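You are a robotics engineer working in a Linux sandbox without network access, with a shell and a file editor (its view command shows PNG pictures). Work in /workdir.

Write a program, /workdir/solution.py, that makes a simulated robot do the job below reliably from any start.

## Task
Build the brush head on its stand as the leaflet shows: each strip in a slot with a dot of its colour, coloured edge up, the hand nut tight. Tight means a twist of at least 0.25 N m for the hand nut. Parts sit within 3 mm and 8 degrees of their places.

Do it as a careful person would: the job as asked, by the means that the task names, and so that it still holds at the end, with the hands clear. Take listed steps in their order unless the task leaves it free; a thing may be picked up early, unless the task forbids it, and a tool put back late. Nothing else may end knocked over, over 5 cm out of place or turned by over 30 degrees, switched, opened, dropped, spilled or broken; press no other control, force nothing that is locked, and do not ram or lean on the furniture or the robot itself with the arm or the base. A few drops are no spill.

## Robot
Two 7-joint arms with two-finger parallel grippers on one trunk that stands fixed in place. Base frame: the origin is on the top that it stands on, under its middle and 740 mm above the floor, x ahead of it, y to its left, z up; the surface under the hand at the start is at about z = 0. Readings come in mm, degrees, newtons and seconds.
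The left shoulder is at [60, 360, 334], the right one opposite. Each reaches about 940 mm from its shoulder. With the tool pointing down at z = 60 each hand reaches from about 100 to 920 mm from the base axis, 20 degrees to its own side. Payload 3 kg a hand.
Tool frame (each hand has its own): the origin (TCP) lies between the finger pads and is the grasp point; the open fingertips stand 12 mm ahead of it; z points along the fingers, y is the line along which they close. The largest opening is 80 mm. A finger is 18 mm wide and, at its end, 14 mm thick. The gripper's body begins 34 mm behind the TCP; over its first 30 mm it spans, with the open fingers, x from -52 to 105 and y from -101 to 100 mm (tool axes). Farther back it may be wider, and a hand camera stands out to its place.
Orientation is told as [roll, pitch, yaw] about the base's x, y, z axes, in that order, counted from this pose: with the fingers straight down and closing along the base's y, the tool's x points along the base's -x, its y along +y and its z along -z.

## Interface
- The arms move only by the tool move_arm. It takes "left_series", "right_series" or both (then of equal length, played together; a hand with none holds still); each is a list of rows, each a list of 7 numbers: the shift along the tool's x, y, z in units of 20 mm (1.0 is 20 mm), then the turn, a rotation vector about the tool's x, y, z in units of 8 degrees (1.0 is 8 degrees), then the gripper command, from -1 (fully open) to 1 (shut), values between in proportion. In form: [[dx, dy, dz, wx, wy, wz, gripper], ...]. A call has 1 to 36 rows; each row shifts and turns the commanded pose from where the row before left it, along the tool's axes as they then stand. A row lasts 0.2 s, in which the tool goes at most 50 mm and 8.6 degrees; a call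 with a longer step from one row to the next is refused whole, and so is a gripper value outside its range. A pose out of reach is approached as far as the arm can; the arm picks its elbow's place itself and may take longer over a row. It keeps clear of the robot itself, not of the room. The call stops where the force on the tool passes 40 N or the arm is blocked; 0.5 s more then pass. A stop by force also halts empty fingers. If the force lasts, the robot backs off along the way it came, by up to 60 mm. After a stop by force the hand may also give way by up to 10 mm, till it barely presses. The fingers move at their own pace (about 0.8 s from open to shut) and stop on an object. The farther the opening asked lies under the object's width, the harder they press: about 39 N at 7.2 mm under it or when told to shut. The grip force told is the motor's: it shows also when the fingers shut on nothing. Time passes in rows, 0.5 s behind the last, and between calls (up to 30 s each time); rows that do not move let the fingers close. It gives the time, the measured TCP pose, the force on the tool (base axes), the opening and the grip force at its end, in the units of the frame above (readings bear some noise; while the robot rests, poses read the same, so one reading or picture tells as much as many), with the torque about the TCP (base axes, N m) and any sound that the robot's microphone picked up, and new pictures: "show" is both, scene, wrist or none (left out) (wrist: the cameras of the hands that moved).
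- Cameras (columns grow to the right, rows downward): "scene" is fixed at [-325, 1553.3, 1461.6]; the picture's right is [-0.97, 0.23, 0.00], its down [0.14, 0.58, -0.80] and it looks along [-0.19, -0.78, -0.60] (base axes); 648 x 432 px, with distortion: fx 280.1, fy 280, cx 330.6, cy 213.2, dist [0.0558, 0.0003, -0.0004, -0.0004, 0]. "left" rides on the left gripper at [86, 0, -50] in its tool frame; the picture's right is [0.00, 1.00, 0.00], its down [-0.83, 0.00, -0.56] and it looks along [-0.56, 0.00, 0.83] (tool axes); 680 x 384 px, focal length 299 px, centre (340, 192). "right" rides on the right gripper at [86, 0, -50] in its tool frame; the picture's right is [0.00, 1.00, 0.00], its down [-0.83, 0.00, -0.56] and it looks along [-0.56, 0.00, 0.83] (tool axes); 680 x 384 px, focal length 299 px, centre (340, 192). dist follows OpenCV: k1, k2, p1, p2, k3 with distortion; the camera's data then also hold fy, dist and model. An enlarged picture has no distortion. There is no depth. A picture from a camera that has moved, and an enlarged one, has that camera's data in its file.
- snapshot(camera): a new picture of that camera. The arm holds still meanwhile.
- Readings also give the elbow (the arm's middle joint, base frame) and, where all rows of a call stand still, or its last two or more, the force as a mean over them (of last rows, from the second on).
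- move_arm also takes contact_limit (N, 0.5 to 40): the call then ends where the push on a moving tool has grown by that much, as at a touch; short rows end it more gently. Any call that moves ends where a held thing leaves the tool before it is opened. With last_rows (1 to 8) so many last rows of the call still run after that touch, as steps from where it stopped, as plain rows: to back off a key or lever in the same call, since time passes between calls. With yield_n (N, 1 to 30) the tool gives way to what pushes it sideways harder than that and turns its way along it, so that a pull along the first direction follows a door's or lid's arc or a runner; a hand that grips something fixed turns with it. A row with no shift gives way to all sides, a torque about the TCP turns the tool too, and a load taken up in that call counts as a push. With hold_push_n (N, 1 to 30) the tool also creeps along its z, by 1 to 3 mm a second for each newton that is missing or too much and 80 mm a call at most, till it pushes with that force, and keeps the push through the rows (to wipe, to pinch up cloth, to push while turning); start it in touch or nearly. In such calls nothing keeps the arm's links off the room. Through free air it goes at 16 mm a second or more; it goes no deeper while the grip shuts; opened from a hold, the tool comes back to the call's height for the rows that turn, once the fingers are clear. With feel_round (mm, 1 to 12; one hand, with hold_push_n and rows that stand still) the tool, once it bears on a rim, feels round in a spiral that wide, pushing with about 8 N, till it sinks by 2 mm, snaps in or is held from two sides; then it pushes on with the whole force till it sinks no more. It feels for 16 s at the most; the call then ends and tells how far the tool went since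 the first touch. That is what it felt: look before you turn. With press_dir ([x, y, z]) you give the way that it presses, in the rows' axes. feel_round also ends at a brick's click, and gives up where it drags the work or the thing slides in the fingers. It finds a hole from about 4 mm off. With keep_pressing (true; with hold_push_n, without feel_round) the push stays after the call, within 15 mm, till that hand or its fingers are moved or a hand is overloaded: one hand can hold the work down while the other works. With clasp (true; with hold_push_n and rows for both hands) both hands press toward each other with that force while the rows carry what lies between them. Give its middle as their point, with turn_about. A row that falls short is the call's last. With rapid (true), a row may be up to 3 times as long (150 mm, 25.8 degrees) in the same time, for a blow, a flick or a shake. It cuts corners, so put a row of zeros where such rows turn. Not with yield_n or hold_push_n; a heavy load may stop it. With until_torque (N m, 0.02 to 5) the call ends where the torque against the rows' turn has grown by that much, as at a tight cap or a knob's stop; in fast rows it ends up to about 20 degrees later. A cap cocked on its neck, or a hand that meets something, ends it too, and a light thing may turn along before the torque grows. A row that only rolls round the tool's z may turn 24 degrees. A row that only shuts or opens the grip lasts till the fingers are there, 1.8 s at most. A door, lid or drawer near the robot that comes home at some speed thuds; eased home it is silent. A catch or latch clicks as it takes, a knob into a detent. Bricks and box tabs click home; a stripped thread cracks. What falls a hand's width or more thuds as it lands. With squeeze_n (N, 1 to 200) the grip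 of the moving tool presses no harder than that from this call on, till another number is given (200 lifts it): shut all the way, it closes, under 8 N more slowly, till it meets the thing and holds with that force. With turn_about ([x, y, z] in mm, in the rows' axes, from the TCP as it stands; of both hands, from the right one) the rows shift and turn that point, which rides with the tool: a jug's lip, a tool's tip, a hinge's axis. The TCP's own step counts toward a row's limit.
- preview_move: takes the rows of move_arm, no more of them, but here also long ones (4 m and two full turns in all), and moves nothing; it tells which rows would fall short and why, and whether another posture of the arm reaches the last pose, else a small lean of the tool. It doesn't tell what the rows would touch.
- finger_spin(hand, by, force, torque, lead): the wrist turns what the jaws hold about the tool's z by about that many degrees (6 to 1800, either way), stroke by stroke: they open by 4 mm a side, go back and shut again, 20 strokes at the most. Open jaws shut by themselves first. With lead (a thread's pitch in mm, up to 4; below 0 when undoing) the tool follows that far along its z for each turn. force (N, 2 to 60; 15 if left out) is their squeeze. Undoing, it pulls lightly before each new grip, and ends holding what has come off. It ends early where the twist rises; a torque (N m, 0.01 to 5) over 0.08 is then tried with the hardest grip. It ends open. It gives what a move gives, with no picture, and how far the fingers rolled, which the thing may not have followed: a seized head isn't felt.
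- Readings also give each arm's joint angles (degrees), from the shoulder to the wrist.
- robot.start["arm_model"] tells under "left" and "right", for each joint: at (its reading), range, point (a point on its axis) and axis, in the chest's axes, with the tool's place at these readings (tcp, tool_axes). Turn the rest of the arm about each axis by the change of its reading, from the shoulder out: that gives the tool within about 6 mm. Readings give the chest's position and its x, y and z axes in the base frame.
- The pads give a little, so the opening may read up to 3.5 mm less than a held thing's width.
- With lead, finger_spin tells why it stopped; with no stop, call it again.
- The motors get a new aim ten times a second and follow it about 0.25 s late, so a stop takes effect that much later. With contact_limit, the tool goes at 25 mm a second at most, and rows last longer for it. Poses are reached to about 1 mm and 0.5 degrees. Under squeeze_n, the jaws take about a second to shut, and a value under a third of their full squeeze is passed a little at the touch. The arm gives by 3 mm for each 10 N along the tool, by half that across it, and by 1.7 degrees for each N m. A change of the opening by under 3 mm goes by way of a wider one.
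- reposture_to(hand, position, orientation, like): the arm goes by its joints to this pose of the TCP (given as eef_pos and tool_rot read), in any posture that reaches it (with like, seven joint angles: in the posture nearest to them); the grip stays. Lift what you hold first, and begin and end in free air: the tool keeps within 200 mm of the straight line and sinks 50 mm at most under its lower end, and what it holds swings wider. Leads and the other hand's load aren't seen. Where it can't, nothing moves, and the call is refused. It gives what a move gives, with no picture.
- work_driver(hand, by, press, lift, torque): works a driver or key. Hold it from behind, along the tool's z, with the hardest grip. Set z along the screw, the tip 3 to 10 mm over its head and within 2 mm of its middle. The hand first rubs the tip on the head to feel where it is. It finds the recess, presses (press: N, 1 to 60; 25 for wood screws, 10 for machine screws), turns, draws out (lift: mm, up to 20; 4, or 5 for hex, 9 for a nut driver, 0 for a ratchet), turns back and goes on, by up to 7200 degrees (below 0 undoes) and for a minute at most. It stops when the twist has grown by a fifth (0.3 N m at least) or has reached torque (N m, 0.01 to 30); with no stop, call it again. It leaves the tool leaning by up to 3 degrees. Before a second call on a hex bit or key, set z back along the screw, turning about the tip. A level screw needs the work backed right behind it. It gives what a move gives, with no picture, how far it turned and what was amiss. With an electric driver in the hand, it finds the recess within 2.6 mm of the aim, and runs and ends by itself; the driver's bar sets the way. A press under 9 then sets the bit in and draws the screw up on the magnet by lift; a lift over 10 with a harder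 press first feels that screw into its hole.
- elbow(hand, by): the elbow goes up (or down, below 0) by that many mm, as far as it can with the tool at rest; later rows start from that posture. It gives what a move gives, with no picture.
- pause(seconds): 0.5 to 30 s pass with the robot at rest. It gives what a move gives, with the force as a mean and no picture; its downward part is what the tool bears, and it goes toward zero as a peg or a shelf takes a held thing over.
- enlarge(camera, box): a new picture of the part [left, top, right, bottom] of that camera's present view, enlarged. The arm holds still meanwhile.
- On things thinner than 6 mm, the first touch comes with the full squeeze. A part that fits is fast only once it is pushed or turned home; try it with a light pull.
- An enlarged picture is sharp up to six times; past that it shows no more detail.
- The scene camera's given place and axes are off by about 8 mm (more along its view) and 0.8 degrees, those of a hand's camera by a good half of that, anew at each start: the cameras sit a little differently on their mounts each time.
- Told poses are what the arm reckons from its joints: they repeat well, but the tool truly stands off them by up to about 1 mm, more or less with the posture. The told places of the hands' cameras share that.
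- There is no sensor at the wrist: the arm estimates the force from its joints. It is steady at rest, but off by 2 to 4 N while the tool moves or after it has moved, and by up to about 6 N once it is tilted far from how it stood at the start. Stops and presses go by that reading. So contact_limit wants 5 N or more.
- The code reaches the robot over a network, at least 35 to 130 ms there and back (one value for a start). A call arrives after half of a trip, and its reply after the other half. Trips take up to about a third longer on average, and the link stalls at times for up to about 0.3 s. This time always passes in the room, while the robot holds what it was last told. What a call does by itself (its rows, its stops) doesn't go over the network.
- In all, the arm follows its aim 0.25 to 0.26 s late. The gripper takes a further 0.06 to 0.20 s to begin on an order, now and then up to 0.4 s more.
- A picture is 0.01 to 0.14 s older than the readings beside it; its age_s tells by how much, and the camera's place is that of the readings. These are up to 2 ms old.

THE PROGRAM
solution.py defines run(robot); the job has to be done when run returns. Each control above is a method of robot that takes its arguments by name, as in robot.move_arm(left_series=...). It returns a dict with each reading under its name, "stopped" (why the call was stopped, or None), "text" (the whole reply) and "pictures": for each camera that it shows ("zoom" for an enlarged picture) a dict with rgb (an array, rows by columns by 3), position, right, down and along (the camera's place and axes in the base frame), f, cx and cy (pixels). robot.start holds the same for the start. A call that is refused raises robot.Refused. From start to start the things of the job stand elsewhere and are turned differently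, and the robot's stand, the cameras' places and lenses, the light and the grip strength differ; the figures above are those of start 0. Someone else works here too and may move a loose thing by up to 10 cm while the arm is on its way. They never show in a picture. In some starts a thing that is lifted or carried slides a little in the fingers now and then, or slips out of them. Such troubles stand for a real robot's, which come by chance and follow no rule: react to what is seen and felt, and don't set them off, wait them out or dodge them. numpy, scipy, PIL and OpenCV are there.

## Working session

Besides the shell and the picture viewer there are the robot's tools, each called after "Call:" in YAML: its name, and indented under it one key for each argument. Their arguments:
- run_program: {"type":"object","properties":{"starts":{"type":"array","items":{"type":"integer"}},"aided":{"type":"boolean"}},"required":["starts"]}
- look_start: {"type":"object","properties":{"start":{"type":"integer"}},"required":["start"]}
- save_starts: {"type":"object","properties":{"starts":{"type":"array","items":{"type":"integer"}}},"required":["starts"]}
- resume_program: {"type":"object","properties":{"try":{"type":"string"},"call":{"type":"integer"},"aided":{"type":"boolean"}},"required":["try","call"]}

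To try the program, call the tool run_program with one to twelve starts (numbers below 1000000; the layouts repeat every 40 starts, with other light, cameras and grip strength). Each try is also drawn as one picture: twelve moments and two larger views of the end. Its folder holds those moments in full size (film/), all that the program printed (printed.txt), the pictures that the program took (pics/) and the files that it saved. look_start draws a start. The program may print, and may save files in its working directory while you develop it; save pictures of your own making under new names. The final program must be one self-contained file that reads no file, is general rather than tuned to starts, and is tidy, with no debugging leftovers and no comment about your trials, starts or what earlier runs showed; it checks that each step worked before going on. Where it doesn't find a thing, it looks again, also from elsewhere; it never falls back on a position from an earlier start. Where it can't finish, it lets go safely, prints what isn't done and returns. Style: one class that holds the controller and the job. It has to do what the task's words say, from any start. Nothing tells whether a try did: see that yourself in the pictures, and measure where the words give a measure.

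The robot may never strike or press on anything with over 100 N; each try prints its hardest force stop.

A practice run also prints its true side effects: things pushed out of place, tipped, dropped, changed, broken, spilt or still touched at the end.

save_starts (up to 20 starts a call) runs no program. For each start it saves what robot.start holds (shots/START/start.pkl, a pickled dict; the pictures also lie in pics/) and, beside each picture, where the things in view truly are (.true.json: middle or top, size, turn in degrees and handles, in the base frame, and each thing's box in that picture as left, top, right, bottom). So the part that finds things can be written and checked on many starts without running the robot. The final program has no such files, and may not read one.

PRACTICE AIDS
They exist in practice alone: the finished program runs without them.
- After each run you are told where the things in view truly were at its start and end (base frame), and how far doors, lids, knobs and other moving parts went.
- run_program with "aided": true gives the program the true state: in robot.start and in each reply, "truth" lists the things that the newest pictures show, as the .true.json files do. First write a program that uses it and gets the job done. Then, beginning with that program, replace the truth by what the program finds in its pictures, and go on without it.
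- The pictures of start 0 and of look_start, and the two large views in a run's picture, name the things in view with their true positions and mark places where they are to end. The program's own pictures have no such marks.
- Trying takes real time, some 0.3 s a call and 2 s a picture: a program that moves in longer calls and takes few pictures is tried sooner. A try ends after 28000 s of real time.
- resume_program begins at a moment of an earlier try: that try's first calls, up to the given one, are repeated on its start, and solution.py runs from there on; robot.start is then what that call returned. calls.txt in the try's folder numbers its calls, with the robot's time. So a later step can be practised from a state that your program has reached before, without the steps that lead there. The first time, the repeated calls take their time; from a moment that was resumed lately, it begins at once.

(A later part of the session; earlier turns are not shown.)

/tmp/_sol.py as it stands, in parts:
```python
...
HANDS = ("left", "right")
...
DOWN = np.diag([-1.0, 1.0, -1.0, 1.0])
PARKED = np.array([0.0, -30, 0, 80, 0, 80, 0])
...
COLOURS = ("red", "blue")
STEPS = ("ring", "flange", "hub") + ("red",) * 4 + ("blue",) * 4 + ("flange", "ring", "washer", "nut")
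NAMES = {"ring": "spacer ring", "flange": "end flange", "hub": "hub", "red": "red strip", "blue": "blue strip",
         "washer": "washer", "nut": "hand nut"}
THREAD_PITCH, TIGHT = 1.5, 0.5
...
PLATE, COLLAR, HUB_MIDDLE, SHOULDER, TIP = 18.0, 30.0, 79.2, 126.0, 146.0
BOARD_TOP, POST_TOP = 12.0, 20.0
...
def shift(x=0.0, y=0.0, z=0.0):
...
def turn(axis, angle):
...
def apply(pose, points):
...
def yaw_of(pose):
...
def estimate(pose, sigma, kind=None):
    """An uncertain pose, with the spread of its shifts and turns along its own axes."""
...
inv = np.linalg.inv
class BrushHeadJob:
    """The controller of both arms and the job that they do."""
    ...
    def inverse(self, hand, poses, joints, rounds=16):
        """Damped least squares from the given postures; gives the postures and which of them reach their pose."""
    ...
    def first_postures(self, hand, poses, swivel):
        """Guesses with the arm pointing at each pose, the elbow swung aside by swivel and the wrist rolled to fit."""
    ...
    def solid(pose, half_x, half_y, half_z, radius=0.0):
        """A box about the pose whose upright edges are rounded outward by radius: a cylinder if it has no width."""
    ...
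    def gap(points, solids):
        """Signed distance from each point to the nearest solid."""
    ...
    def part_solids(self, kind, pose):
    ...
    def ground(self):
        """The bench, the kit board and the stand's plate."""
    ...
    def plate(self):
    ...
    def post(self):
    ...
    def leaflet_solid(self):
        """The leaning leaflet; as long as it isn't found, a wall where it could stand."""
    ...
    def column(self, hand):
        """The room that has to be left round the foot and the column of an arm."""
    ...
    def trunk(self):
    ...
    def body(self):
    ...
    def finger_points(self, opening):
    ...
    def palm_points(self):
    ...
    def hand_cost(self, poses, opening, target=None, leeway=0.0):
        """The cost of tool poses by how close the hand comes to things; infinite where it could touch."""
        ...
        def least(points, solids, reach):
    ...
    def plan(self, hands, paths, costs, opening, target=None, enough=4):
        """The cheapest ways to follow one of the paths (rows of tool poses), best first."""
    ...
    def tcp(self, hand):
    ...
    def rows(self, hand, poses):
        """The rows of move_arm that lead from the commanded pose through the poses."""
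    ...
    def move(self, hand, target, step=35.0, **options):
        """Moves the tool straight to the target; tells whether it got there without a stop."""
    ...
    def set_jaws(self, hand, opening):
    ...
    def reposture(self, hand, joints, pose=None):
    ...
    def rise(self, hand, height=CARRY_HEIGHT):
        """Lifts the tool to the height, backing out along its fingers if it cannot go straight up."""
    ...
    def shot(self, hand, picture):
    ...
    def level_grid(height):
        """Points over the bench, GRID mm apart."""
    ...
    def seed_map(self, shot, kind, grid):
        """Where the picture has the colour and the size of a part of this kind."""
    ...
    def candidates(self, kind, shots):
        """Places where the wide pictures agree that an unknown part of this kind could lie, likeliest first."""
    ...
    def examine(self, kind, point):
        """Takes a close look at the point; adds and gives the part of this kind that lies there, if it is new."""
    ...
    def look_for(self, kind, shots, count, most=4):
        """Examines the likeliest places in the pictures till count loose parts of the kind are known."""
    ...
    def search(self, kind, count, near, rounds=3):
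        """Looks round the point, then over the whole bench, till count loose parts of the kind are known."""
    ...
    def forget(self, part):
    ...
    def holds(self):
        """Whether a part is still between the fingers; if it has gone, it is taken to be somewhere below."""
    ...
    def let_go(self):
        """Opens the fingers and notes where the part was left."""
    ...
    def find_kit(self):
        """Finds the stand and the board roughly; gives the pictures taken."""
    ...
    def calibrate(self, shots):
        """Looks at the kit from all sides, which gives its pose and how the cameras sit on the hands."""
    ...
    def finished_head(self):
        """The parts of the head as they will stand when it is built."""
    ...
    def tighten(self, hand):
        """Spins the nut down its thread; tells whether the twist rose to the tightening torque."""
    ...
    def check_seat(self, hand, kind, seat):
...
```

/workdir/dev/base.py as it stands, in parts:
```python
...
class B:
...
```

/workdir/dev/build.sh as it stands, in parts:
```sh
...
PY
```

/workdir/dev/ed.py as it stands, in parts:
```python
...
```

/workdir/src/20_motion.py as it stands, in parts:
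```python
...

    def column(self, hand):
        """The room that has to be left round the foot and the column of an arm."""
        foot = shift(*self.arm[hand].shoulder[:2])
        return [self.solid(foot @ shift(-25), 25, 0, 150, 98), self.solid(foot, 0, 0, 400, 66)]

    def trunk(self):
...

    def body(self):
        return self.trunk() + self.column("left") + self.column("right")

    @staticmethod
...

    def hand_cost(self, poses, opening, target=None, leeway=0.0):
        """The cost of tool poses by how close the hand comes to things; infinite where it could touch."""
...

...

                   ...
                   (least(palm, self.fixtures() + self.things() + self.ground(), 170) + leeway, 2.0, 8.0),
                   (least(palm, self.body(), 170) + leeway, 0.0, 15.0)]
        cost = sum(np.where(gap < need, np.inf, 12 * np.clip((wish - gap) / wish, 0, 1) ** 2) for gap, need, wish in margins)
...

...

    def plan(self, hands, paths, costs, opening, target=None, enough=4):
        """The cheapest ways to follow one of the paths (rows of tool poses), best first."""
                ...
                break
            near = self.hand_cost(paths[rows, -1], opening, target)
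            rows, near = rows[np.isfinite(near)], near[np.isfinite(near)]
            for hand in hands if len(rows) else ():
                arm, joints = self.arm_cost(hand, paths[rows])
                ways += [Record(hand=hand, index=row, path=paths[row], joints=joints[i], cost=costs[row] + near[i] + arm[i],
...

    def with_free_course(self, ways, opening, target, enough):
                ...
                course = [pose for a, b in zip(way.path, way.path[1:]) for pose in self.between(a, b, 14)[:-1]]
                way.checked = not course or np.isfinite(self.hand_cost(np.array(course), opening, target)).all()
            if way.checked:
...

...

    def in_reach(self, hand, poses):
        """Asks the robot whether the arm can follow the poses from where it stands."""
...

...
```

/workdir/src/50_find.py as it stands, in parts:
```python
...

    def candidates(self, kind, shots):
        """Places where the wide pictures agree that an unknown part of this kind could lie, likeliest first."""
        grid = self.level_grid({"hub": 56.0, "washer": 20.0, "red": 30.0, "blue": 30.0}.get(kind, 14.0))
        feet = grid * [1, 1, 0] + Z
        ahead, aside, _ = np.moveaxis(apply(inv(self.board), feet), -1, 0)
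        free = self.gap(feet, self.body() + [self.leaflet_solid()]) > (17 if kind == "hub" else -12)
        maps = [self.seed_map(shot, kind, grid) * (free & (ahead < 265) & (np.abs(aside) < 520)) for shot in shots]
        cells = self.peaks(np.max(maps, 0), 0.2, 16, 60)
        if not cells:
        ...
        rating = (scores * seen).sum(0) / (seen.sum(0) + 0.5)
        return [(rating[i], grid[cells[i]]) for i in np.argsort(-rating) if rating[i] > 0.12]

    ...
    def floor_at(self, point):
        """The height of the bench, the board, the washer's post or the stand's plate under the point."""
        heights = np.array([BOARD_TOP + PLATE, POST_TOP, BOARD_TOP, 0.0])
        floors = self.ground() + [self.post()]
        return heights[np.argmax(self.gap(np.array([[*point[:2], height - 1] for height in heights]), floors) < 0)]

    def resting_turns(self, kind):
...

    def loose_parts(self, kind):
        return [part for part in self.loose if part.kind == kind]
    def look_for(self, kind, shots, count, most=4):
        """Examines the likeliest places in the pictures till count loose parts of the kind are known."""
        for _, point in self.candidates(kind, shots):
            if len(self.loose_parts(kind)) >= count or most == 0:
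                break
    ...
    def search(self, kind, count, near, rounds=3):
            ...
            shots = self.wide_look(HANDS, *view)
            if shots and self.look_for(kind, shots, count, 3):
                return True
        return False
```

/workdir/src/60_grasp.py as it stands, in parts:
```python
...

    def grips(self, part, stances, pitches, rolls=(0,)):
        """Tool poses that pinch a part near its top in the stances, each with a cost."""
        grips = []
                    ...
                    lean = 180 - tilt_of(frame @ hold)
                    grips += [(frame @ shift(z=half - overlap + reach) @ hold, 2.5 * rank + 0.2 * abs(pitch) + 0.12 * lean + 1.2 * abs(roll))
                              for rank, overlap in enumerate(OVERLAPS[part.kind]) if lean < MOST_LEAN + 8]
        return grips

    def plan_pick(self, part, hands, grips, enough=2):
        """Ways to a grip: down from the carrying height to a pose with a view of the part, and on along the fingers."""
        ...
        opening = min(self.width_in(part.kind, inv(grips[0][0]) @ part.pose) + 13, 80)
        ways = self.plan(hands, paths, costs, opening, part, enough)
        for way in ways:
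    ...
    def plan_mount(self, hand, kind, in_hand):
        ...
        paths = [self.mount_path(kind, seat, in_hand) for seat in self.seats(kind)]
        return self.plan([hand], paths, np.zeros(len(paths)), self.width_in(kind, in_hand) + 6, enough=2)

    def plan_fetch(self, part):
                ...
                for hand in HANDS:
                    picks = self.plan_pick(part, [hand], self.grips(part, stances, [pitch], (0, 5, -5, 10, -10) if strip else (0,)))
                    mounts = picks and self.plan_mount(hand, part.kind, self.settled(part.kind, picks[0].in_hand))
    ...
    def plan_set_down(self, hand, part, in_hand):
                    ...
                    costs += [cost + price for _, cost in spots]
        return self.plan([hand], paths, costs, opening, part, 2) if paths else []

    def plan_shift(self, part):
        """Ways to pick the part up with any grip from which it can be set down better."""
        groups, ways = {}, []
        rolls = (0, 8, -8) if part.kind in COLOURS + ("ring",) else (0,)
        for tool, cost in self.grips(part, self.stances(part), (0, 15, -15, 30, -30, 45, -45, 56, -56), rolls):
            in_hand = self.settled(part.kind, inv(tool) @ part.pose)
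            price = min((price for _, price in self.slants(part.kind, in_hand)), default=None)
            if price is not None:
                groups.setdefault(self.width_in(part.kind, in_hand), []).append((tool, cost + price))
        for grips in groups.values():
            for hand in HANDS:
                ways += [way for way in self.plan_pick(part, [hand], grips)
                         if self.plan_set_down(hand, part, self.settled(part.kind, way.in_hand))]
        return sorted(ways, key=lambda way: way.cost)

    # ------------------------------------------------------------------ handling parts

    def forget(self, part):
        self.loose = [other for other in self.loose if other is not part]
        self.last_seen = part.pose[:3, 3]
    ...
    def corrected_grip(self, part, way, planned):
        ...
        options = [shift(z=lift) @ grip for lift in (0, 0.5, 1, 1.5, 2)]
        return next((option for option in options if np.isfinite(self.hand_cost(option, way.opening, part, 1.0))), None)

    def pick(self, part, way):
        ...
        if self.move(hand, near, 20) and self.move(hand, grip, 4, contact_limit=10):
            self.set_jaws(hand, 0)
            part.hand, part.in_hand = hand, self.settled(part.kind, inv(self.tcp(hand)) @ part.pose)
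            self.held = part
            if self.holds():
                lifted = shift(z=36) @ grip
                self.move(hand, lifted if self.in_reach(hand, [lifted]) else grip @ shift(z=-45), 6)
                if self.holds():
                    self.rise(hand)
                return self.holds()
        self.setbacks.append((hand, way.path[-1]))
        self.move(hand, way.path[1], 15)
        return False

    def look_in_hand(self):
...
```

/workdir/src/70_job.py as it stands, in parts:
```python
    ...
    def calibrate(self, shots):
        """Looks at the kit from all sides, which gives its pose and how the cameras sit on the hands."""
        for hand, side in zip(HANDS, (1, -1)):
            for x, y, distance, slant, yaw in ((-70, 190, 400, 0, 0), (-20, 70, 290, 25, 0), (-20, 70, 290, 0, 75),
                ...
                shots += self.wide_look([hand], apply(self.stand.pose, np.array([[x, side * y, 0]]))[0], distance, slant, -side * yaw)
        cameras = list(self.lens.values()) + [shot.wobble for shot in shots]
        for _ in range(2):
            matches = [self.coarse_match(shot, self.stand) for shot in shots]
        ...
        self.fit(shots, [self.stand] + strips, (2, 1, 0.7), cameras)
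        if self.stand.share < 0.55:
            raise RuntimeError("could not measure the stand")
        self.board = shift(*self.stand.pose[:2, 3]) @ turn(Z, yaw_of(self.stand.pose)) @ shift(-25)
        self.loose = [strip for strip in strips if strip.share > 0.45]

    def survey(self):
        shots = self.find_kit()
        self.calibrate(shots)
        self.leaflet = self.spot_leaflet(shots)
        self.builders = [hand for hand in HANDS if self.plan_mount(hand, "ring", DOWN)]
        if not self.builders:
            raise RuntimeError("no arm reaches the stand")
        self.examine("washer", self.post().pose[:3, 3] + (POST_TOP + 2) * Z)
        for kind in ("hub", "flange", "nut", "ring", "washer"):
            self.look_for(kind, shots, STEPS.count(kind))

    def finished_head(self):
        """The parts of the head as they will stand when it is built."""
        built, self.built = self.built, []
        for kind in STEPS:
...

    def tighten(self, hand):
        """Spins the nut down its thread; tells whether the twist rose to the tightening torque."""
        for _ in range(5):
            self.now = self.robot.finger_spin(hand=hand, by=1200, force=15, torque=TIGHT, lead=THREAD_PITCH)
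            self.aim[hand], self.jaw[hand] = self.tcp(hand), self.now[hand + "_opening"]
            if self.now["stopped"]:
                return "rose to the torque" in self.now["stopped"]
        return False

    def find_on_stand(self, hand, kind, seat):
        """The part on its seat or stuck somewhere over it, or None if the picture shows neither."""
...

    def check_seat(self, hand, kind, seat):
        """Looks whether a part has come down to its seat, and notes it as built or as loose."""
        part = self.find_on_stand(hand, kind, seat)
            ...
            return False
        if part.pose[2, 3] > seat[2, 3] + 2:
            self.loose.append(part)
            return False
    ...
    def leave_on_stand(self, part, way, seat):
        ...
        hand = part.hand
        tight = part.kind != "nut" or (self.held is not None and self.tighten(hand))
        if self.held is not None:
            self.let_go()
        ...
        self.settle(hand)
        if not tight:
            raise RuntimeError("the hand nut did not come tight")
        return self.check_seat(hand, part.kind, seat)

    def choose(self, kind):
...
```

```bash
cd /workdir; python3 - <<'E'
import json,glob,numpy as np
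K={'end flange':'fl','hand nut':'nut','slotted hub':'hub','spacer ring':'ring'}
for n in range(40):
    T={}
    for f in glob.glob('shots/%d/pics/*.true.json'%n):
        d=json.load(open(f)); d=d if isinstance(d,list) else d.get('things',d)
        for t in d: T[t['name'],tuple(t['centre'])]=t
    S=[k[1] for k in T if k[0]=='dressing stand']
    out=[]
    for (name,c),t in T.items():
        if name in K:
            r=min(np.hypot(c[0]-60,c[1]-s*360) for s in (1,-1)); rt=np.hypot(c[0]+60,c[1])
            if r<190 or rt<175: out.append('%s%s r%.0f rt%.0f t%s'%(K[name],tuple(map(int,c)),r,rt,t['tilt']))
    print(n,S and tuple(map(int,S[0][:2])),sum(k[0] in K for k in T),*out)
E
python3 - <<'E'
import pickle
s=pickle.load(open('/workdir/runs/018_start1/start.pkl','rb')); print(s['arm_model']['left']['range'])
E
cat dev/x_probe.py | head -50
```

```text
0 (365, 95) 4 fl(203, 379, 13) r144 rt461 t20
1 (365, 95) 3
2 [] 6 hub(232, 363, 31) r172 rt466 t13
3 (365, 195) 4
4 [] 5
5 [] 6 hub(243, 349, 34) r183 rt462 t21 fl(98, -5, 4) r357 rt158 t0
6 [] 4 fl(112, 196, 4) r172 rt261 t0
7 (365, 95) 3
8 (365, 95) 3 fl(211, 313, 16) r158 rt414 t0
9 (315, 145) 3 fl(142, 252, 11) r136 rt323 t15
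10 [] 6 ring(185, 245, 8) r170 rt346 t0
11 [] 5
12 [] 6
13 (365, 195) 4 nut(176, 282, 8) r140 rt368 t0
14 [] 6 fl(229, 286, 16) r184 rt407 t0
15 [] 6
16 [] 6 fl(237, 372, 16) r177 rt476 t0
17 (365, 95) 2 fl(162, 220, 4) r173 rt313 t0
18 [] 6 ring(163, 273, 8) r135 rt353 t0 fl(102, -7, 4) r355 rt162 t0
19 [] 6
20 [] 6
21 [] 6 hub(219, 319, 37) r164 rt424 t0
22 [] 6 ring(157, 235, 8) r158 rt320 t0
23 [] 6 ring(193, 299, 8) r146 rt392 t0 fl(164, 461, 4) r145 rt513 t0
24 [] 6 fl(88, 66, 4) r295 rt162 t0
25 (365, 95) 4 fl(96, -4, 4) r358 rt156 t0
26 [] 6 ring(194, 281, 14) r156 rt379 t25
27 [] 6 nut(175, 276, 8) r142 rt362 t0
28 [] 6 ring(175, 257, 8) r154 rt348 t0
29 [] 5
30 [] 6
31 (365, 95) 2
32 (365, 195) 5 fl(199, 436, 13) r158 rt507 t18
33 [] 6
34 [] 6
35 [] 6 ring(171, 340, 8) r113 rt411 t0 fl(130, 191, 4) r183 rt269 t0
36 (365, 95) 4
37 [] 6 fl(221, 320, 16) r166 rt426 t0
38 [] 6 fl(190, 370, 11) r130 rt447 t15
39 [] 5 fl(151, 474, 4) r146 rt519 t0
[[-164.0, 164.0], [-99.0, 99.0], [-164.0, 164.0], [6.0, 174.0], [-164.0, 164.0], [-33.0, 179.0], [-209.0, 119.0]]
def run(robot):
    j=BrushHeadJob(robot)
    for h in HANDS: j.rise(h,350)
    def pose_q(x,y,z,sw=0,lean=0):
        b=j.bearing('right',(x,y)); p=shift(x,y,z)@turn(Z,b)@turn(Y,-lean)@DOWN
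        q,ok=j.inverse('right',p[None],j.first_postures('right',p[None],sw),30); return p,q[0],ok[0]
    for name,park in (('std',PARKED),('out',np.array([-80.,-10,0,80,0,80,0]))):
        print(name,j.reposture('left',park))
        for x in (280,240,200,160,120):
            row=''
            for y in range(0,501,50):
                p,q,ok=pose_q(x,y,215)
                row+=('o' if j.reposture('right',q,p) else 'X') if ok else '.'
            print(x,row)
            p,q,ok=pose_q(300,100,215); j.reposture('right',q,p)
        for y in (100,200,300,400):
            p,q,ok=pose_q(320,y,215); j.reposture('right',q,p)
            t=robot.preview_move(right_series=j.rows('right',[shift(-20*k)@p for k in range(1,14)]))['text']
            print(y,t[:330])
```

```bash
cd /workdir; cat > dev/x_probe2.py <<'E'
import re
def run(robot):
    j=BrushHeadJob(robot)
    for h in HANDS: j.rise(h,350)
    def scan(hand,bear,lean,yaw,z,seeds):
        u=np.array([np.cos(np.radians(bear)),np.sin(np.radians(bear)),0]); B=np.array([60,360,0.])
        R=turn(Z,bear)@turn(Y,lean)@turn(Z,yaw)@DOWN
        top=shift(*(B+230*u+215*Z))@R
        for q0 in seeds:
            q=j.first_postures(hand,top[None],q0[0])
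            if q0[1]: q[:,4]=q0[1]; q[:,5]=10
            q,ok=j.inverse(hand,top[None],q,60)
            if ok[0] and j.reposture(hand,q[0],top): break
        else: print(hand,bear,lean,yaw,'no posture'); return
        poses=[shift(*(B+230*u+z*Z))@R]+[shift(*(B+r*u+z*Z))@R for r in range(190,60,-5)]
        t=robot.preview_move(**{hand+'_series':j.rows(hand,poses)})['text']
        m=re.search(r'row (\d+)',t); k=int(m.group(1))-1 if m else len(poses)
        P=poses[max(k-1,0)]; pts=apply(P,np.vstack([j.palm_points(),j.finger_points(j.jaw[hand])])); r=np.hypot(pts[:,0]-60,pts[:,1]-360)
        print(hand[0],bear,lean,yaw,z,'last ok r',195-5*(k-1),'closest r %.0f z %.0f'%(r.min(),pts[r.argmin(),2]),np.round(q[0]),t[t.find('('):][:60])
    j.reposture('left',PARKED); j.set_jaws('right',45)
    for bear,lean,yaw,z in ((-10,0,180,16),(-10,12,180,16),(-10,25,180,18),(-10,25,180,60),(-10,40,0,16),(-10,48,0,20),(-10,0,0,16),(-10,0,90,16),(-45,0,180,16),(-45,25,180,18),(-45,40,0,16),(-70,25,180,18),(20,25,180,18),(-10,25,150,18),(-10,25,210,18)):
        scan('right',bear,lean,yaw,z,[(0,0),(30,0),(-30,0)])
    j.reposture('right',PARKED); j.set_jaws('left',69)
    for bear,lean,yaw,z in ((45,12,180,16),(45,25,180,18),(45,40,0,16),(0,25,180,18),(0,12,180,18)):
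        for seed in ((40,120),(-40,-120),(40,-120),(-40,120)): scan('left',bear,lean,yaw,z,[seed])
E
dev/build.sh dev dev/x_probe2.py
```

```text
(no output)
```

Call:
run_program:
  starts: [35]
  aided: true

```text
start 35: the program ran to its end; ended at 84 s after 66 calls; force stops 0; side effects: none; picture: runs/019_start35/film.png
truly, at the start (base frame, mm): slotted hub middle [400.0, 402.0, 33.0], turned -27.0 degrees; spacer ring middle [171.0, 340.0, 8.0], turned 83.0 degrees; end flange middle [130.0, 191.0, 4.0], turned -102.0 degrees; spacer ring middle [159.0, 72.0, 8.0], turned 124.0 degrees; end flange middle [358.0, -182.0, 16.0], turned -156.0 degrees; red brush strip middle [318.0, 255.0, 37.0], turned -90.0 degrees; blue brush strip middle [318.0, -65.0, 37.0], turned -90.0 degrees; red brush strip middle [362.0, 255.0, 37.0], turned -90.0 degrees; blue brush strip middle [362.0, -65.0, 37.0], turned -90.0 degrees; red brush strip middle [406.0, 255.0, 37.0], turned -90.0 degrees; blue brush strip middle [406.0, -65.0, 37.0], turned -90.0 degrees; red brush strip middle [450.0, 255.0, 37.0], turned -90.0 degrees; blue brush strip middle [450.0, -65.0, 37.0], turned -90.0 degrees; thick washer middle [250.0, 140.0, 22.0], turned -90.0 degrees; hand nut middle [250.0, 288.0, 20.0], turned -20.0 degrees; leaflet middle [588.0, 112.0, 133.0], turned -89.0 degrees
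truly, at the end (base frame, mm): slotted hub middle [400.0, 402.0, 33.0], turned -27.0 degrees; spacer ring middle [171.0, 340.0, 8.0], turned 83.0 degrees; end flange middle [130.0, 191.0, 4.0], turned -102.0 degrees; spacer ring middle [159.0, 72.0, 8.0], turned 124.0 degrees; end flange middle [358.0, -182.0, 16.0], turned -156.0 degrees; red brush strip middle [318.0, 255.0, 37.0], turned -90.0 degrees; blue brush strip middle [318.0, -65.0, 37.0], turned -90.0 degrees; red brush strip middle [362.0, 255.0, 37.0], turned -90.0 degrees; blue brush strip middle [362.0, -65.0, 37.0], turned -90.0 degrees; red brush strip middle [406.0, 255.0, 37.0], turned -90.0 degrees; blue brush strip middle [406.0, -65.0, 37.0], turned -90.0 degrees; red brush strip middle [450.0, 255.0, 37.0], turned -90.0 degrees; blue brush strip middle [450.0, -65.0, 37.0], turned -90.0 degrees; thick washer middle [250.0, 140.0, 22.0], turned -90.0 degrees; hand nut middle [250.0, 288.0, 20.0], turned -20.0 degrees; dressing stand middle [365.0, 95.0, 85.0], turned -90.0 degrees
12 180 no posture
left 45 12 180 no posture
l 45 12 180 16 last ok r 200 closest r 187 z 74 [ -23.  -48.  -27.  173.  -20.   65. -164.] (row 1: the arm would meet the robot's body; short by 128.0 
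l 45 12 180 16 last ok r 200 closest r 187 z 74 [ -67.  -48.   26.  173.   20.   65. -196.] (row 1: joint 4, 7 at its end (1 is at the shoulder); short 
l 45 25 180 18 last ok r 165 closest r 136 z 84 [ -29.  -33.  -17.  166.   -8.   72. -172.] (row 8: joint 4, 7 at its end (1 is at the shoulder); short 
l 45 25 180 18 last ok r 165 closest r 136 z 84 [ -55.  -32.   11.  166.    5.   71. -185.] (row 8: joint 4, 7 at its end (1 is at the shoulder); short 
l 45 25 180 18 last ok r 165 closest r 136 z 84 [ -29.  -33.  -17.  165.   -8.   72. -172.] (row 8: joint 4, 7 at its end (1 is at the shoulder); short 
l 45 25 180 18 last ok r 165 closest r 136 z 84 [ -67.  -34.   23.  165.   11.   72. -191.] (row 8: joint 4, 7 at its end (1 is at the shoulder); short 
l 45 40 0 16 last ok r 135 closest r 85 z 122 [-19. -21. -27. 156.  -7.  83.   7.] (row 14: the arm would meet the robot's body; short by 7.0 m
l 45 40 0 16 last ok r 135 closest r 85 z 122 [-71. -21.  27. 156.   7.  83.  -7.] (row 14: the arm would meet the robot's body; short by 7.0 m
l 45 40 0 16 last ok r 135 closest r 85 z 122 [-19. -21. -26. 156.  -6.  83.   7.] (row 14: the arm would meet the robot's body; short by 7.0 m
l 45 40 0 16 last ok r 135 closest r 85 z 122 [-71. -21.  26. 156.   6.  83.  -7.] (row 14: the arm would meet the robot's body; short by 7.0 m
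l 0 25 180 18 last ok r 165 closest r 136 z 84 [  16.  -33.  -17.  166.   -8.   72. -172.] (row 8: joint 4, 7 at its end (1 is at the shoulder); short 
l 0 25 180 18 last ok r 165 closest r 136 z 84 [ -10.  -32.   11.  166.    5.   71. -185.] (row 8: joint 4, 7 at its end (1 is at the shoulder); short 
l 0 25 180 18 last ok r 165 closest r 136 z 84 [  16.  -33.  -17.  165.   -8.   72. -172.] (row 8: joint 4, 7 at its end (1 is at the shoulder); short 
l 0 25 180 18 last ok r 165 closest r 136 z 84 [ -22.  -34.   23.  165.   11.   72. -191.] (row 8: joint 4, 7 at its end (1 is at the shoulder); short 
left 0 12 180 no posture
left 0 12 180 no posture
l 0 12 180 18 last ok r 200 closest r 187 z 76 [  22.  -48.  -27.  173.  -20.   65. -164.] (row 1: the arm would meet the robot's body; short by 126.0 
l 0 12 180 18 last ok r 200 closest r 187 z 76 [ -22.  -48.   26.  173.   20.   65. -196.] (row 1: joint 4, 7 at its end (1 is at the shoulder); short
```

```bash
cd /workdir; head -17 runs/019_start35/printed.txt | cut -c1-190
```

```text
r -10 0 180 16 last ok r 155 closest r 101 z 102 [ 72.  36.   0.  83.  -0.  60. -98.] (row 10: the arm would meet the other arm; short by 5.0 mm a
r -10 12 180 16 last ok r 145 closest r 102 z 74 [  65.   38.    6.   80.    9.   64. -105.] (row 12: the arm would meet the robot's body; short by 4.0 m
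r -10 25 180 18 last ok r 130 closest r 101 z 84 [  58.   41.   11.   77.   18.   70. -111.] (row 15: the arm would meet the robot's body; short by 6.0 m
r -10 25 180 60 last ok r 130 closest r 101 z 126 [  58.   41.   11.   77.   18.   70. -111.] (row 15: the arm would meet the robot's body; short by 6.0 m
r -10 40 0 16 last ok r 145 closest r 95 z 122 [52. 47. 16. 71. 27. 77. 65.] (row 12: the arm would meet the robot's body; short by 4.0 m
r -10 48 0 20 last ok r 130 closest r 95 z 132 [49. 50. 19. 68. 32. 82. 63.] (row 15: the arm would meet the robot's body; short by 5.0 m
r -10 0 0 16 last ok r 195 closest r 123 z 102 [72. 36. -0. 83. -0. 60. 82.] (row 2: the arm would meet the robot's body; short by 23.0 m
r -10 0 90 16 last ok r 195 closest r 127 z 116 [72. 36. -0. 83. -0. 60. -8.] (row 2: the arm would meet the robot's body; short by 18.0 m
r -45 0 180 16 last ok r 155 closest r 101 z 102 [ 74.  14.   0. 119.  -0.  47. -61.] (row 10: the arm would meet the robot's body; short by 7.0 m
r -45 25 180 18 last ok r 130 closest r 101 z 84 [ 61.  11.  10. 126.  35.  37. -92.] (row 15: the arm would meet the robot's body; short by 7.0 m
r -45 40 0 16 last ok r 145 closest r 95 z 122 [ 54.  12.  13. 127.  58.  41.  67.] (row 12: the arm would meet the robot's body; short by 6.0 m
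r -70 25 180 18 last ok r 130 closest r 101 z 84 [ 83.  -1.  -0. 146.  41.  17. -65.] (row 15: the arm would meet the robot's body; short by 7.0 m
right 20 25 180 no posture
r -10 25 150 18 last ok r 130 closest r 100 z 85 [ 58.  41.  10.  77.  19.  70. -81.] (row 15: the arm would meet the robot's body; short by 6.0 m
r -10 25 210 18 last ok r 130 closest r 100 z 85 [  58.   41.   11.   77.   18.   70. -141.] (row 15: the arm would meet the robot's body; short by 7.0 m
left 45 12 180 no posture
left 45 12 180 no posture
```

```bash
cd /workdir/dev; python3 - <<'E'
from ed import sub
sub(20,'''    def column(self, hand):
        """The room that has to be left round the foot and the column of an arm."""
        foot = shift(*self.arm[hand].shoulder[:2])
        return [self.solid(foot @ shift(-25), 25, 0, 150, 98), self.solid(foot, 0, 0, 400, 66)]
''','''    def column(self, hand, radius=99):
        """The room that has to be left round the foot and the column of an arm."""
        foot = shift(*self.arm[hand].shoulder[:2])
        return [self.solid(foot @ shift(-25), 25, 0, 150, radius), self.solid(foot, 0, 0, 400, 66)]
''')
sub(20,'''    def body(self):
        return self.trunk() + self.column("left") + self.column("right")
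''','''    def body(self, hand=None):
        """The robot's fixed parts, which a hand has to keep clear of; it may come nearer to its own arm's foot."""
        return self.trunk() + [solid for one in HANDS for solid in self.column(one, 87 if one == hand else 99)]
''')
sub(20,'def hand_cost(self, poses,','def hand_cost(self, hand, poses,')
sub(20,'least(palm, self.body(), 170)','least(palm, self.body(hand), 170)')
sub(20,'def plan(self, hands, paths,','def plan(self, hand, paths,')
sub(20,'''            near = self.hand_cost(paths[rows, -1], opening, target)
            rows, near = rows[np.isfinite(near)], near[np.isfinite(near)]
            for hand in hands if len(rows) else ():
''','''            near = self.hand_cost(hand, paths[rows, -1], opening, target)
            rows, near = rows[np.isfinite(near)], near[np.isfinite(near)]
            if len(rows):
''')
sub(20,'self.hand_cost(np.array(course)','self.hand_cost(way.hand, np.array(course)')
sub(30,'self.plan([hand], paths','self.plan(hand, paths')
sub(60,'def plan_pick(self, part, hands, grips, enough=2):','def plan_pick(self, hand, part, grips):')
sub(60,'self.plan(hands, paths, costs, opening, part, enough)','self.plan(hand, paths, costs, opening, part, 2)')
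sub(60,'self.plan([hand], paths, np.zeros','self.plan(hand, paths, np.zeros')
sub(60,'self.plan([hand], paths, costs','self.plan(hand, paths, costs')
sub(60,'self.plan_pick(part, [hand], self.grips','self.plan_pick(hand, part, self.grips')
sub(60,'self.hand_cost(option,','self.hand_cost(way.hand, option,')
sub(60,'''    def grips(self, part, stances, pitches, rolls=(0,)):
        """Tool poses that pinch a part near its top in the stances, each with a cost."""''','''    def grips(self, part, stances, pitches, rolls=(0,), short=0.0):
        """Tool poses that pinch a part near its top, or so many mm short of it, in the stances; each with a cost."""''')
sub(60,'''                    grips += [(frame @ shift(z=half - overlap + reach) @ hold, 2.5 * rank + 0.2 * abs(pitch) + 0.12 * lean + 1.2 * abs(roll))
''','''                    cost = 0.2 * abs(pitch) + 0.12 * lean + 1.2 * abs(roll)
                    grips += [(frame @ shift(short * np.sign(pitch), 0, half - overlap + reach) @ hold, cost + 2.5 * rank)
''')
s=open('/workdir/src/60_grasp.py').read()
a=s.index('    def plan_shift'); b=s.index('    # ------------------------------------------------------------------ handling parts')
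s=s[:a]+'''    def plan_shift(self, part):
        """Ways to pick the part up with any grip from which it can be set down better; by the fingertips if need be."""
        rolls = (0, 8, -8) if part.kind in COLOURS + ("ring",) else (0,)
        pitches = [side * pitch for pitch in (0, 15, 27, 38, 46, 56) for side in (1, -1)][1:]
        for short in (0, 6, 11, 15):
            groups, ways = {}, []
            for tool, cost in self.grips(part, self.stances(part), pitches, rolls, short):
                in_hand = self.settled(part.kind, inv(tool) @ part.pose)
                price = min((price for _, price in self.slants(part.kind, in_hand)), default=None)
                if price is not None:
                    groups.setdefault(self.width_in(part.kind, in_hand), []).append((tool, cost + price))
            for grips in groups.values():
                ways += [way for hand in HANDS for way in self.plan_pick(hand, part, grips)
                         if self.plan_set_down(hand, part, self.settled(part.kind, way.in_hand))]
            if ways:
                break
        return sorted(ways, key=lambda way: way.cost)

'''+s[b:]
open('/workdir/src/60_grasp.py','w').write(s)
E
cat > t_base2.py <<'E'
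from t_plan2 import *
for n,kind,c,t in ((35,'ring',(171,340,8),0),(23,'flange',(164,461,4),0),(39,'flange',(151,474,4),0),(0,'flange',(164,439,4),0),(0,'flange',(190,370,11),15),(0,'nut',(176,282,8),0),(0,'flange',(142,252,4),0),(0,'ring',(165,420,8),0),(0,'hub',(170,350,25),0),(0,'nut',(170,380,8),0),(0,'washer',(175,370,2),0),(0,'flange',(88,66,4),0),(0,'ring',(60,0,8),0),(0,'ring',(60,220,8),0)):
    d,j=world(n); j.builders=[h for h in HANDS if j.plan_mount(h,'ring',DOWN)]
    j.loose=[p for p in j.loose if np.linalg.norm(p.pose[:3,3]-c)>62]
    p=estimate(shift(*c)@turn(Y,-t),np.ones(6),kind); j.loose.append(p); j.built=j.finished_head()[:STEPS.index(kind)]
    t0=time.time(); a=j.plan_fetch(p); b=[] if a else j.plan_shift(p)
    print(n,kind,c,w(a),'|',w(b),b and b[0].in_hand[:3,3],'%.1fs'%(time.time()-t0),flush=True)
E
python3 t_base2.py
```

```text
35 ring (171, 340, 8) NONE | r c33 lean27 yaw180 [-6.66  0.   19.98] 12.0s
23 flange (164, 461, 4) NONE | l c32 lean38 yaw45 [-7.76 -0.    9.93] 3.0s
39 flange (151, 474, 4) NONE | l c24 lean46 yaw75 [-8.93 -0.    8.62] 3.0s
0 flange (164, 439, 4) NONE | l c34 lean46 yaw75 [-8.93 -0.    8.62] 1.8s
0 flange (190, 370, 11) NONE | r c27 lean23 yaw180 [ 3.03  0.   13.62] 4.0s
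0 nut (176, 282, 8) NONE | r c18 lean27 yaw135 [ 6.03  0.   11.83] 1.8s
0 flange (142, 252, 4) NONE | r c19 lean27 yaw105 [ 5.62  0.   11.03] 2.6s
0 ring (165, 420, 8) NONE | l c36 lean56 yaw30 [-11.75  -0.     7.92] 3.1s
0 hub (170, 350, 25) NONE | l c37 lean56 yaw0 [-22.53   0.    15.19] 2.4s
0 nut (170, 380, 8) NONE | l c43 lean56 yaw45 [-9.22  0.   13.46] 1.2s
0 washer (175, 370, 2) NONE | NONE [] 3.1s
0 flange (88, 66, 4) r c10 lean0 yaw60 | NONE [] 0.4s
0 ring (60, 0, 8) r c19 lean12 yaw180 | NONE [] 0.9s
0 ring (60, 220, 8) r c28 lean20 yaw120 | NONE [] 0.6s
```

```bash
cd /workdir/dev; python3 - <<'E'
from ed import sub
# --- nut
sub(70,'''    def tighten(self, hand):
        """Spins the nut down its thread; tells whether the twist rose to the tightening torque."""
        for _ in range(5):
            self.now = self.robot.finger_spin(hand=hand, by=1200, force=15, torque=TIGHT, lead=THREAD_PITCH)
            self.aim[hand], self.jaw[hand] = self.tcp(hand), self.now[hand + "_opening"]
            if self.now["stopped"]:
                return "rose to the torque" in self.now["stopped"]
        return False

''','')
sub(20,'''    def in_reach(self, hand, poses):''','''    def spin(self, hand, sense, torque):
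        """Spins the nut down (1) or up (-1) its thread till something stops it; gives the reason."""
        for _ in range(3):
            self.now = self.robot.finger_spin(hand=hand, by=1200 * sense, force=15, torque=torque, lead=THREAD_PITCH * sense)
            self.aim[hand], self.jaw[hand] = self.tcp(hand), self.now[hand + "_opening"]
            if self.now["stopped"]:
                break
        return self.now["stopped"] or ""

    def in_reach(self, hand, poses):''')
sub(70,'''        tight = part.kind != "nut" or (self.held is not None and self.tighten(hand))
''','''        fast = part.kind != "nut" or (self.held is not None and "rose to the torque" in self.spin(hand, 1, TIGHT))
''')
sub(70,'''        if not tight:
            raise RuntimeError("the hand nut did not come tight")
        return self.check_seat(hand, part.kind, seat)
''','''        return self.check_seat(hand, part.kind, seat, fast)
''')
sub(70,'''    def check_seat(self, hand, kind, seat):
        """Looks whether a part has come down to its seat, and notes it as built or as loose."""''','''    def check_seat(self, hand, kind, seat, fast):
        """Looks whether a part has come down to its seat, and notes it as built or, if not or not fast, as loose."""''')
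sub(70,'''        if part.pose[2, 3] > seat[2, 3] + 2:
            self.loose''','''        if part.pose[2, 3] > seat[2, 3] + 2 or not fast:
            self.loose''')
sub(60,'''            self.set_jaws(hand, 0)
            part.hand, part.in_hand = hand, self.settled(part.kind, inv(self.tcp(hand)) @ part.pose)
            self.held = part
            if self.holds():
                lifted = shift(z=36) @ grip
                self.move(hand, lifted if self.in_reach(hand, [lifted]) else grip @ shift(z=-45), 6)
                if self.holds():
                    self.rise(hand)
                return self.holds()
''','''            part.hand, part.in_hand = hand, self.settled(part.kind, inv(self.tcp(hand)) @ part.pose)
            if part.kind == "nut" and np.linalg.norm(part.pose[:2, 3] - self.stand.pose[:2, 3]) < 6:
                self.spin(hand, -1, 2 * TIGHT)
            self.set_jaws(hand, 0)
            self.held, lifted = part, shift(z=36) @ self.aim[hand]
            lifted = lifted if self.in_reach(hand, [lifted]) else self.aim[hand] @ shift(z=-45)
            if self.holds() and self.move(hand, lifted, 5, contact_limit=16):
                self.rise(hand)
                return self.holds()
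            if self.holds():
                self.let_go()
''')
sub(60,'''        self.setbacks.append((hand, way.path[-1]))
        self.move(hand, way.path[1], 15)
        return False
''','''        if part in self.loose:
            self.setbacks.append((hand, way.path[-1]))
        self.move(hand, self.aim[hand] @ shift(z=-40), 12)
        return False
'''.replace('if part in self.loose','if any(part is other for other in self.loose)'))
# --- floors
sub(50,'''        """The height of the bench, the board, the washer's post or the stand's plate under the point."""
        heights = np.array([BOARD_TOP + PLATE, POST_TOP, BOARD_TOP, 0.0])
        floors = self.ground() + [self.post()]
        return heights[np.argmax(self.gap(np.array([[*point[:2], height - 1] for height in heights]), floors) < 0)]
''','''        """The height of the bench, the board, the washer's post, the stand's plate or the head under the point."""
        floors = self.ground() + [self.post()] + [solid for part in self.built for solid in self.part_solids(part.kind, part.pose)]
        tops = [(solid.pose[2, 3] + solid.half[2], solid) for solid in floors]
        return max(top for top, solid in tops if top < max(point[2], 31) and (
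            self.gap(np.array([[*point[:2], top - 1]]), [solid])[0] < (25 if top > 100 else 0)))
''')
sub(50,'''    def candidates(self, kind, shots):
        """Places where the wide pictures agree that an unknown part of this kind could lie, likeliest first."""
        grid = self.level_grid({"hub": 56.0, "washer": 20.0, "red": 30.0, "blue": 30.0}.get(kind, 14.0))
        feet = grid * [1, 1, 0] + Z
        ahead, aside, _ = np.moveaxis(apply(inv(self.board), feet), -1, 0)
        free = self.gap(feet, self.body() + [self.leaflet_solid()]) > (17 if kind == "hub" else -12)
        maps = [self.seed_map(shot, kind, grid) * (free & (ahead < 265) & (np.abs(aside) < 520)) for shot in shots]
''','''    def candidates(self, kind, shots, on_head):
        """Places where the wide pictures agree that an unknown part of this kind could lie, likeliest first."""
        height = {"hub": 56.0, "washer": 20.0, "red": 30.0, "blue": 30.0}.get(kind, 14.0)
        grid = self.level_grid(self.stand.pose[2, 3] + SHOULDER - 8 if on_head else height)
        feet = grid * [1, 1, 0] + Z
        ahead, aside, _ = np.moveaxis(apply(inv(self.board), feet), -1, 0)
        free = self.gap(feet, self.body() + [self.leaflet_solid()]) > (17 if kind == "hub" else -12)
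        free &= self.gap(feet, [self.plate()]) < 25 if on_head else (ahead < 265) & (np.abs(aside) < 520)
        maps = [self.seed_map(shot, kind, grid) * free for shot in shots]
''')
sub(50,'''        return [(rating[i], grid[cells[i]]) for i in np.argsort(-rating) if rating[i] > 0.12]''','''        return [(rating[i], grid[cells[i]]) for i in np.flatnonzero(rating > 0.12)]''')
sub(50,'''        for _, point in self.candidates(kind, shots):
''','''        places = self.candidates(kind, shots, False) + (self.candidates(kind, shots, True) if len(self.built) > 2 else [])
        for _, point in sorted(places, key=lambda place: -place[0]):
''')
# --- survey
sub(70,'''        if self.stand.share < 0.55:
            raise RuntimeError("could not measure the stand")
        self.board = shift(*self.stand.pose[:2, 3]) @ turn(Z, yaw_of(self.stand.pose)) @ shift(-25)
        self.loose = [strip for strip in strips if strip.share > 0.45]

    def survey(self):
        shots = self.find_kit()
        self.calibrate(shots)
''','''        self.board = shift(*self.stand.pose[:2, 3]) @ turn(Z, yaw_of(self.stand.pose)) @ shift(-25)
        self.loose = [strip for strip in strips if strip.share > 0.45]
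        return self.stand.share > 0.6

    def survey(self):
        """Finds the kit and all its parts."""
        shots = self.find_kit()
        if not self.calibrate(shots):
            shots = self.find_kit()
            if not self.calibrate(shots):
                raise RuntimeError("could not measure the stand")
''')
sub(70,'''        """Looks at the kit from all sides, which gives its pose and how the cameras sit on the hands."""
''','''        """Looks at the kit from all sides, which gives its pose and how the cameras sit; tells whether all fits."""
''')
sub(70,'''        cameras = list(self.lens.values()) + [shot.wobble for shot in shots]
''','''        for lens in self.lens.values():
            lens.pose = lens.prior
        cameras = list(self.lens.values()) + [shot.wobble for shot in shots]
''')
sub(70,'''            self.look_for(kind, shots, STEPS.count(kind))
''','''            self.look_for(kind, shots, STEPS.count(kind))
        for kind in NAMES:
            if len(self.loose_parts(kind)) < STEPS.count(kind):
                self.search(kind, STEPS.count(kind), self.stand.pose[:3, 3], 2)
''')
sub(50,'''    def loose_parts(self, kind):''','''    def look_at_neighbours(self, part):
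        """Measures the parts again that a fallen part may have pushed."""
        for other in list(self.loose):
            if other is not part and np.linalg.norm(other.pose[:3, 3] - part.pose[:3, 3]) < 65:
                self.forget(other)
                if not self.examine(other.kind, other.pose[:3, 3]):
                    self.loose.append(other)

    def loose_parts(self, kind):''')
sub(50,'''            if shots and self.look_for(kind, shots, count, 3):
                return True
''','''            if shots and self.look_for(kind, shots, count, 3):
                self.look_at_neighbours(self.loose[-1])
                return True
''')
E
grep -n "last_seen" ../src/*.py
```

```text
../src/10_head.py:112:        self.last_seen = None
../src/60_grasp.py:190:        self.last_seen = part.pose[:3, 3]
../src/70_job.py:234:            if len(self.loose_parts(kind)) < needed and self.last_seen is not None:
../src/70_job.py:235:                self.search(kind, needed, self.last_seen, 1)
../src/70_job.py:236:                self.last_seen = None
```

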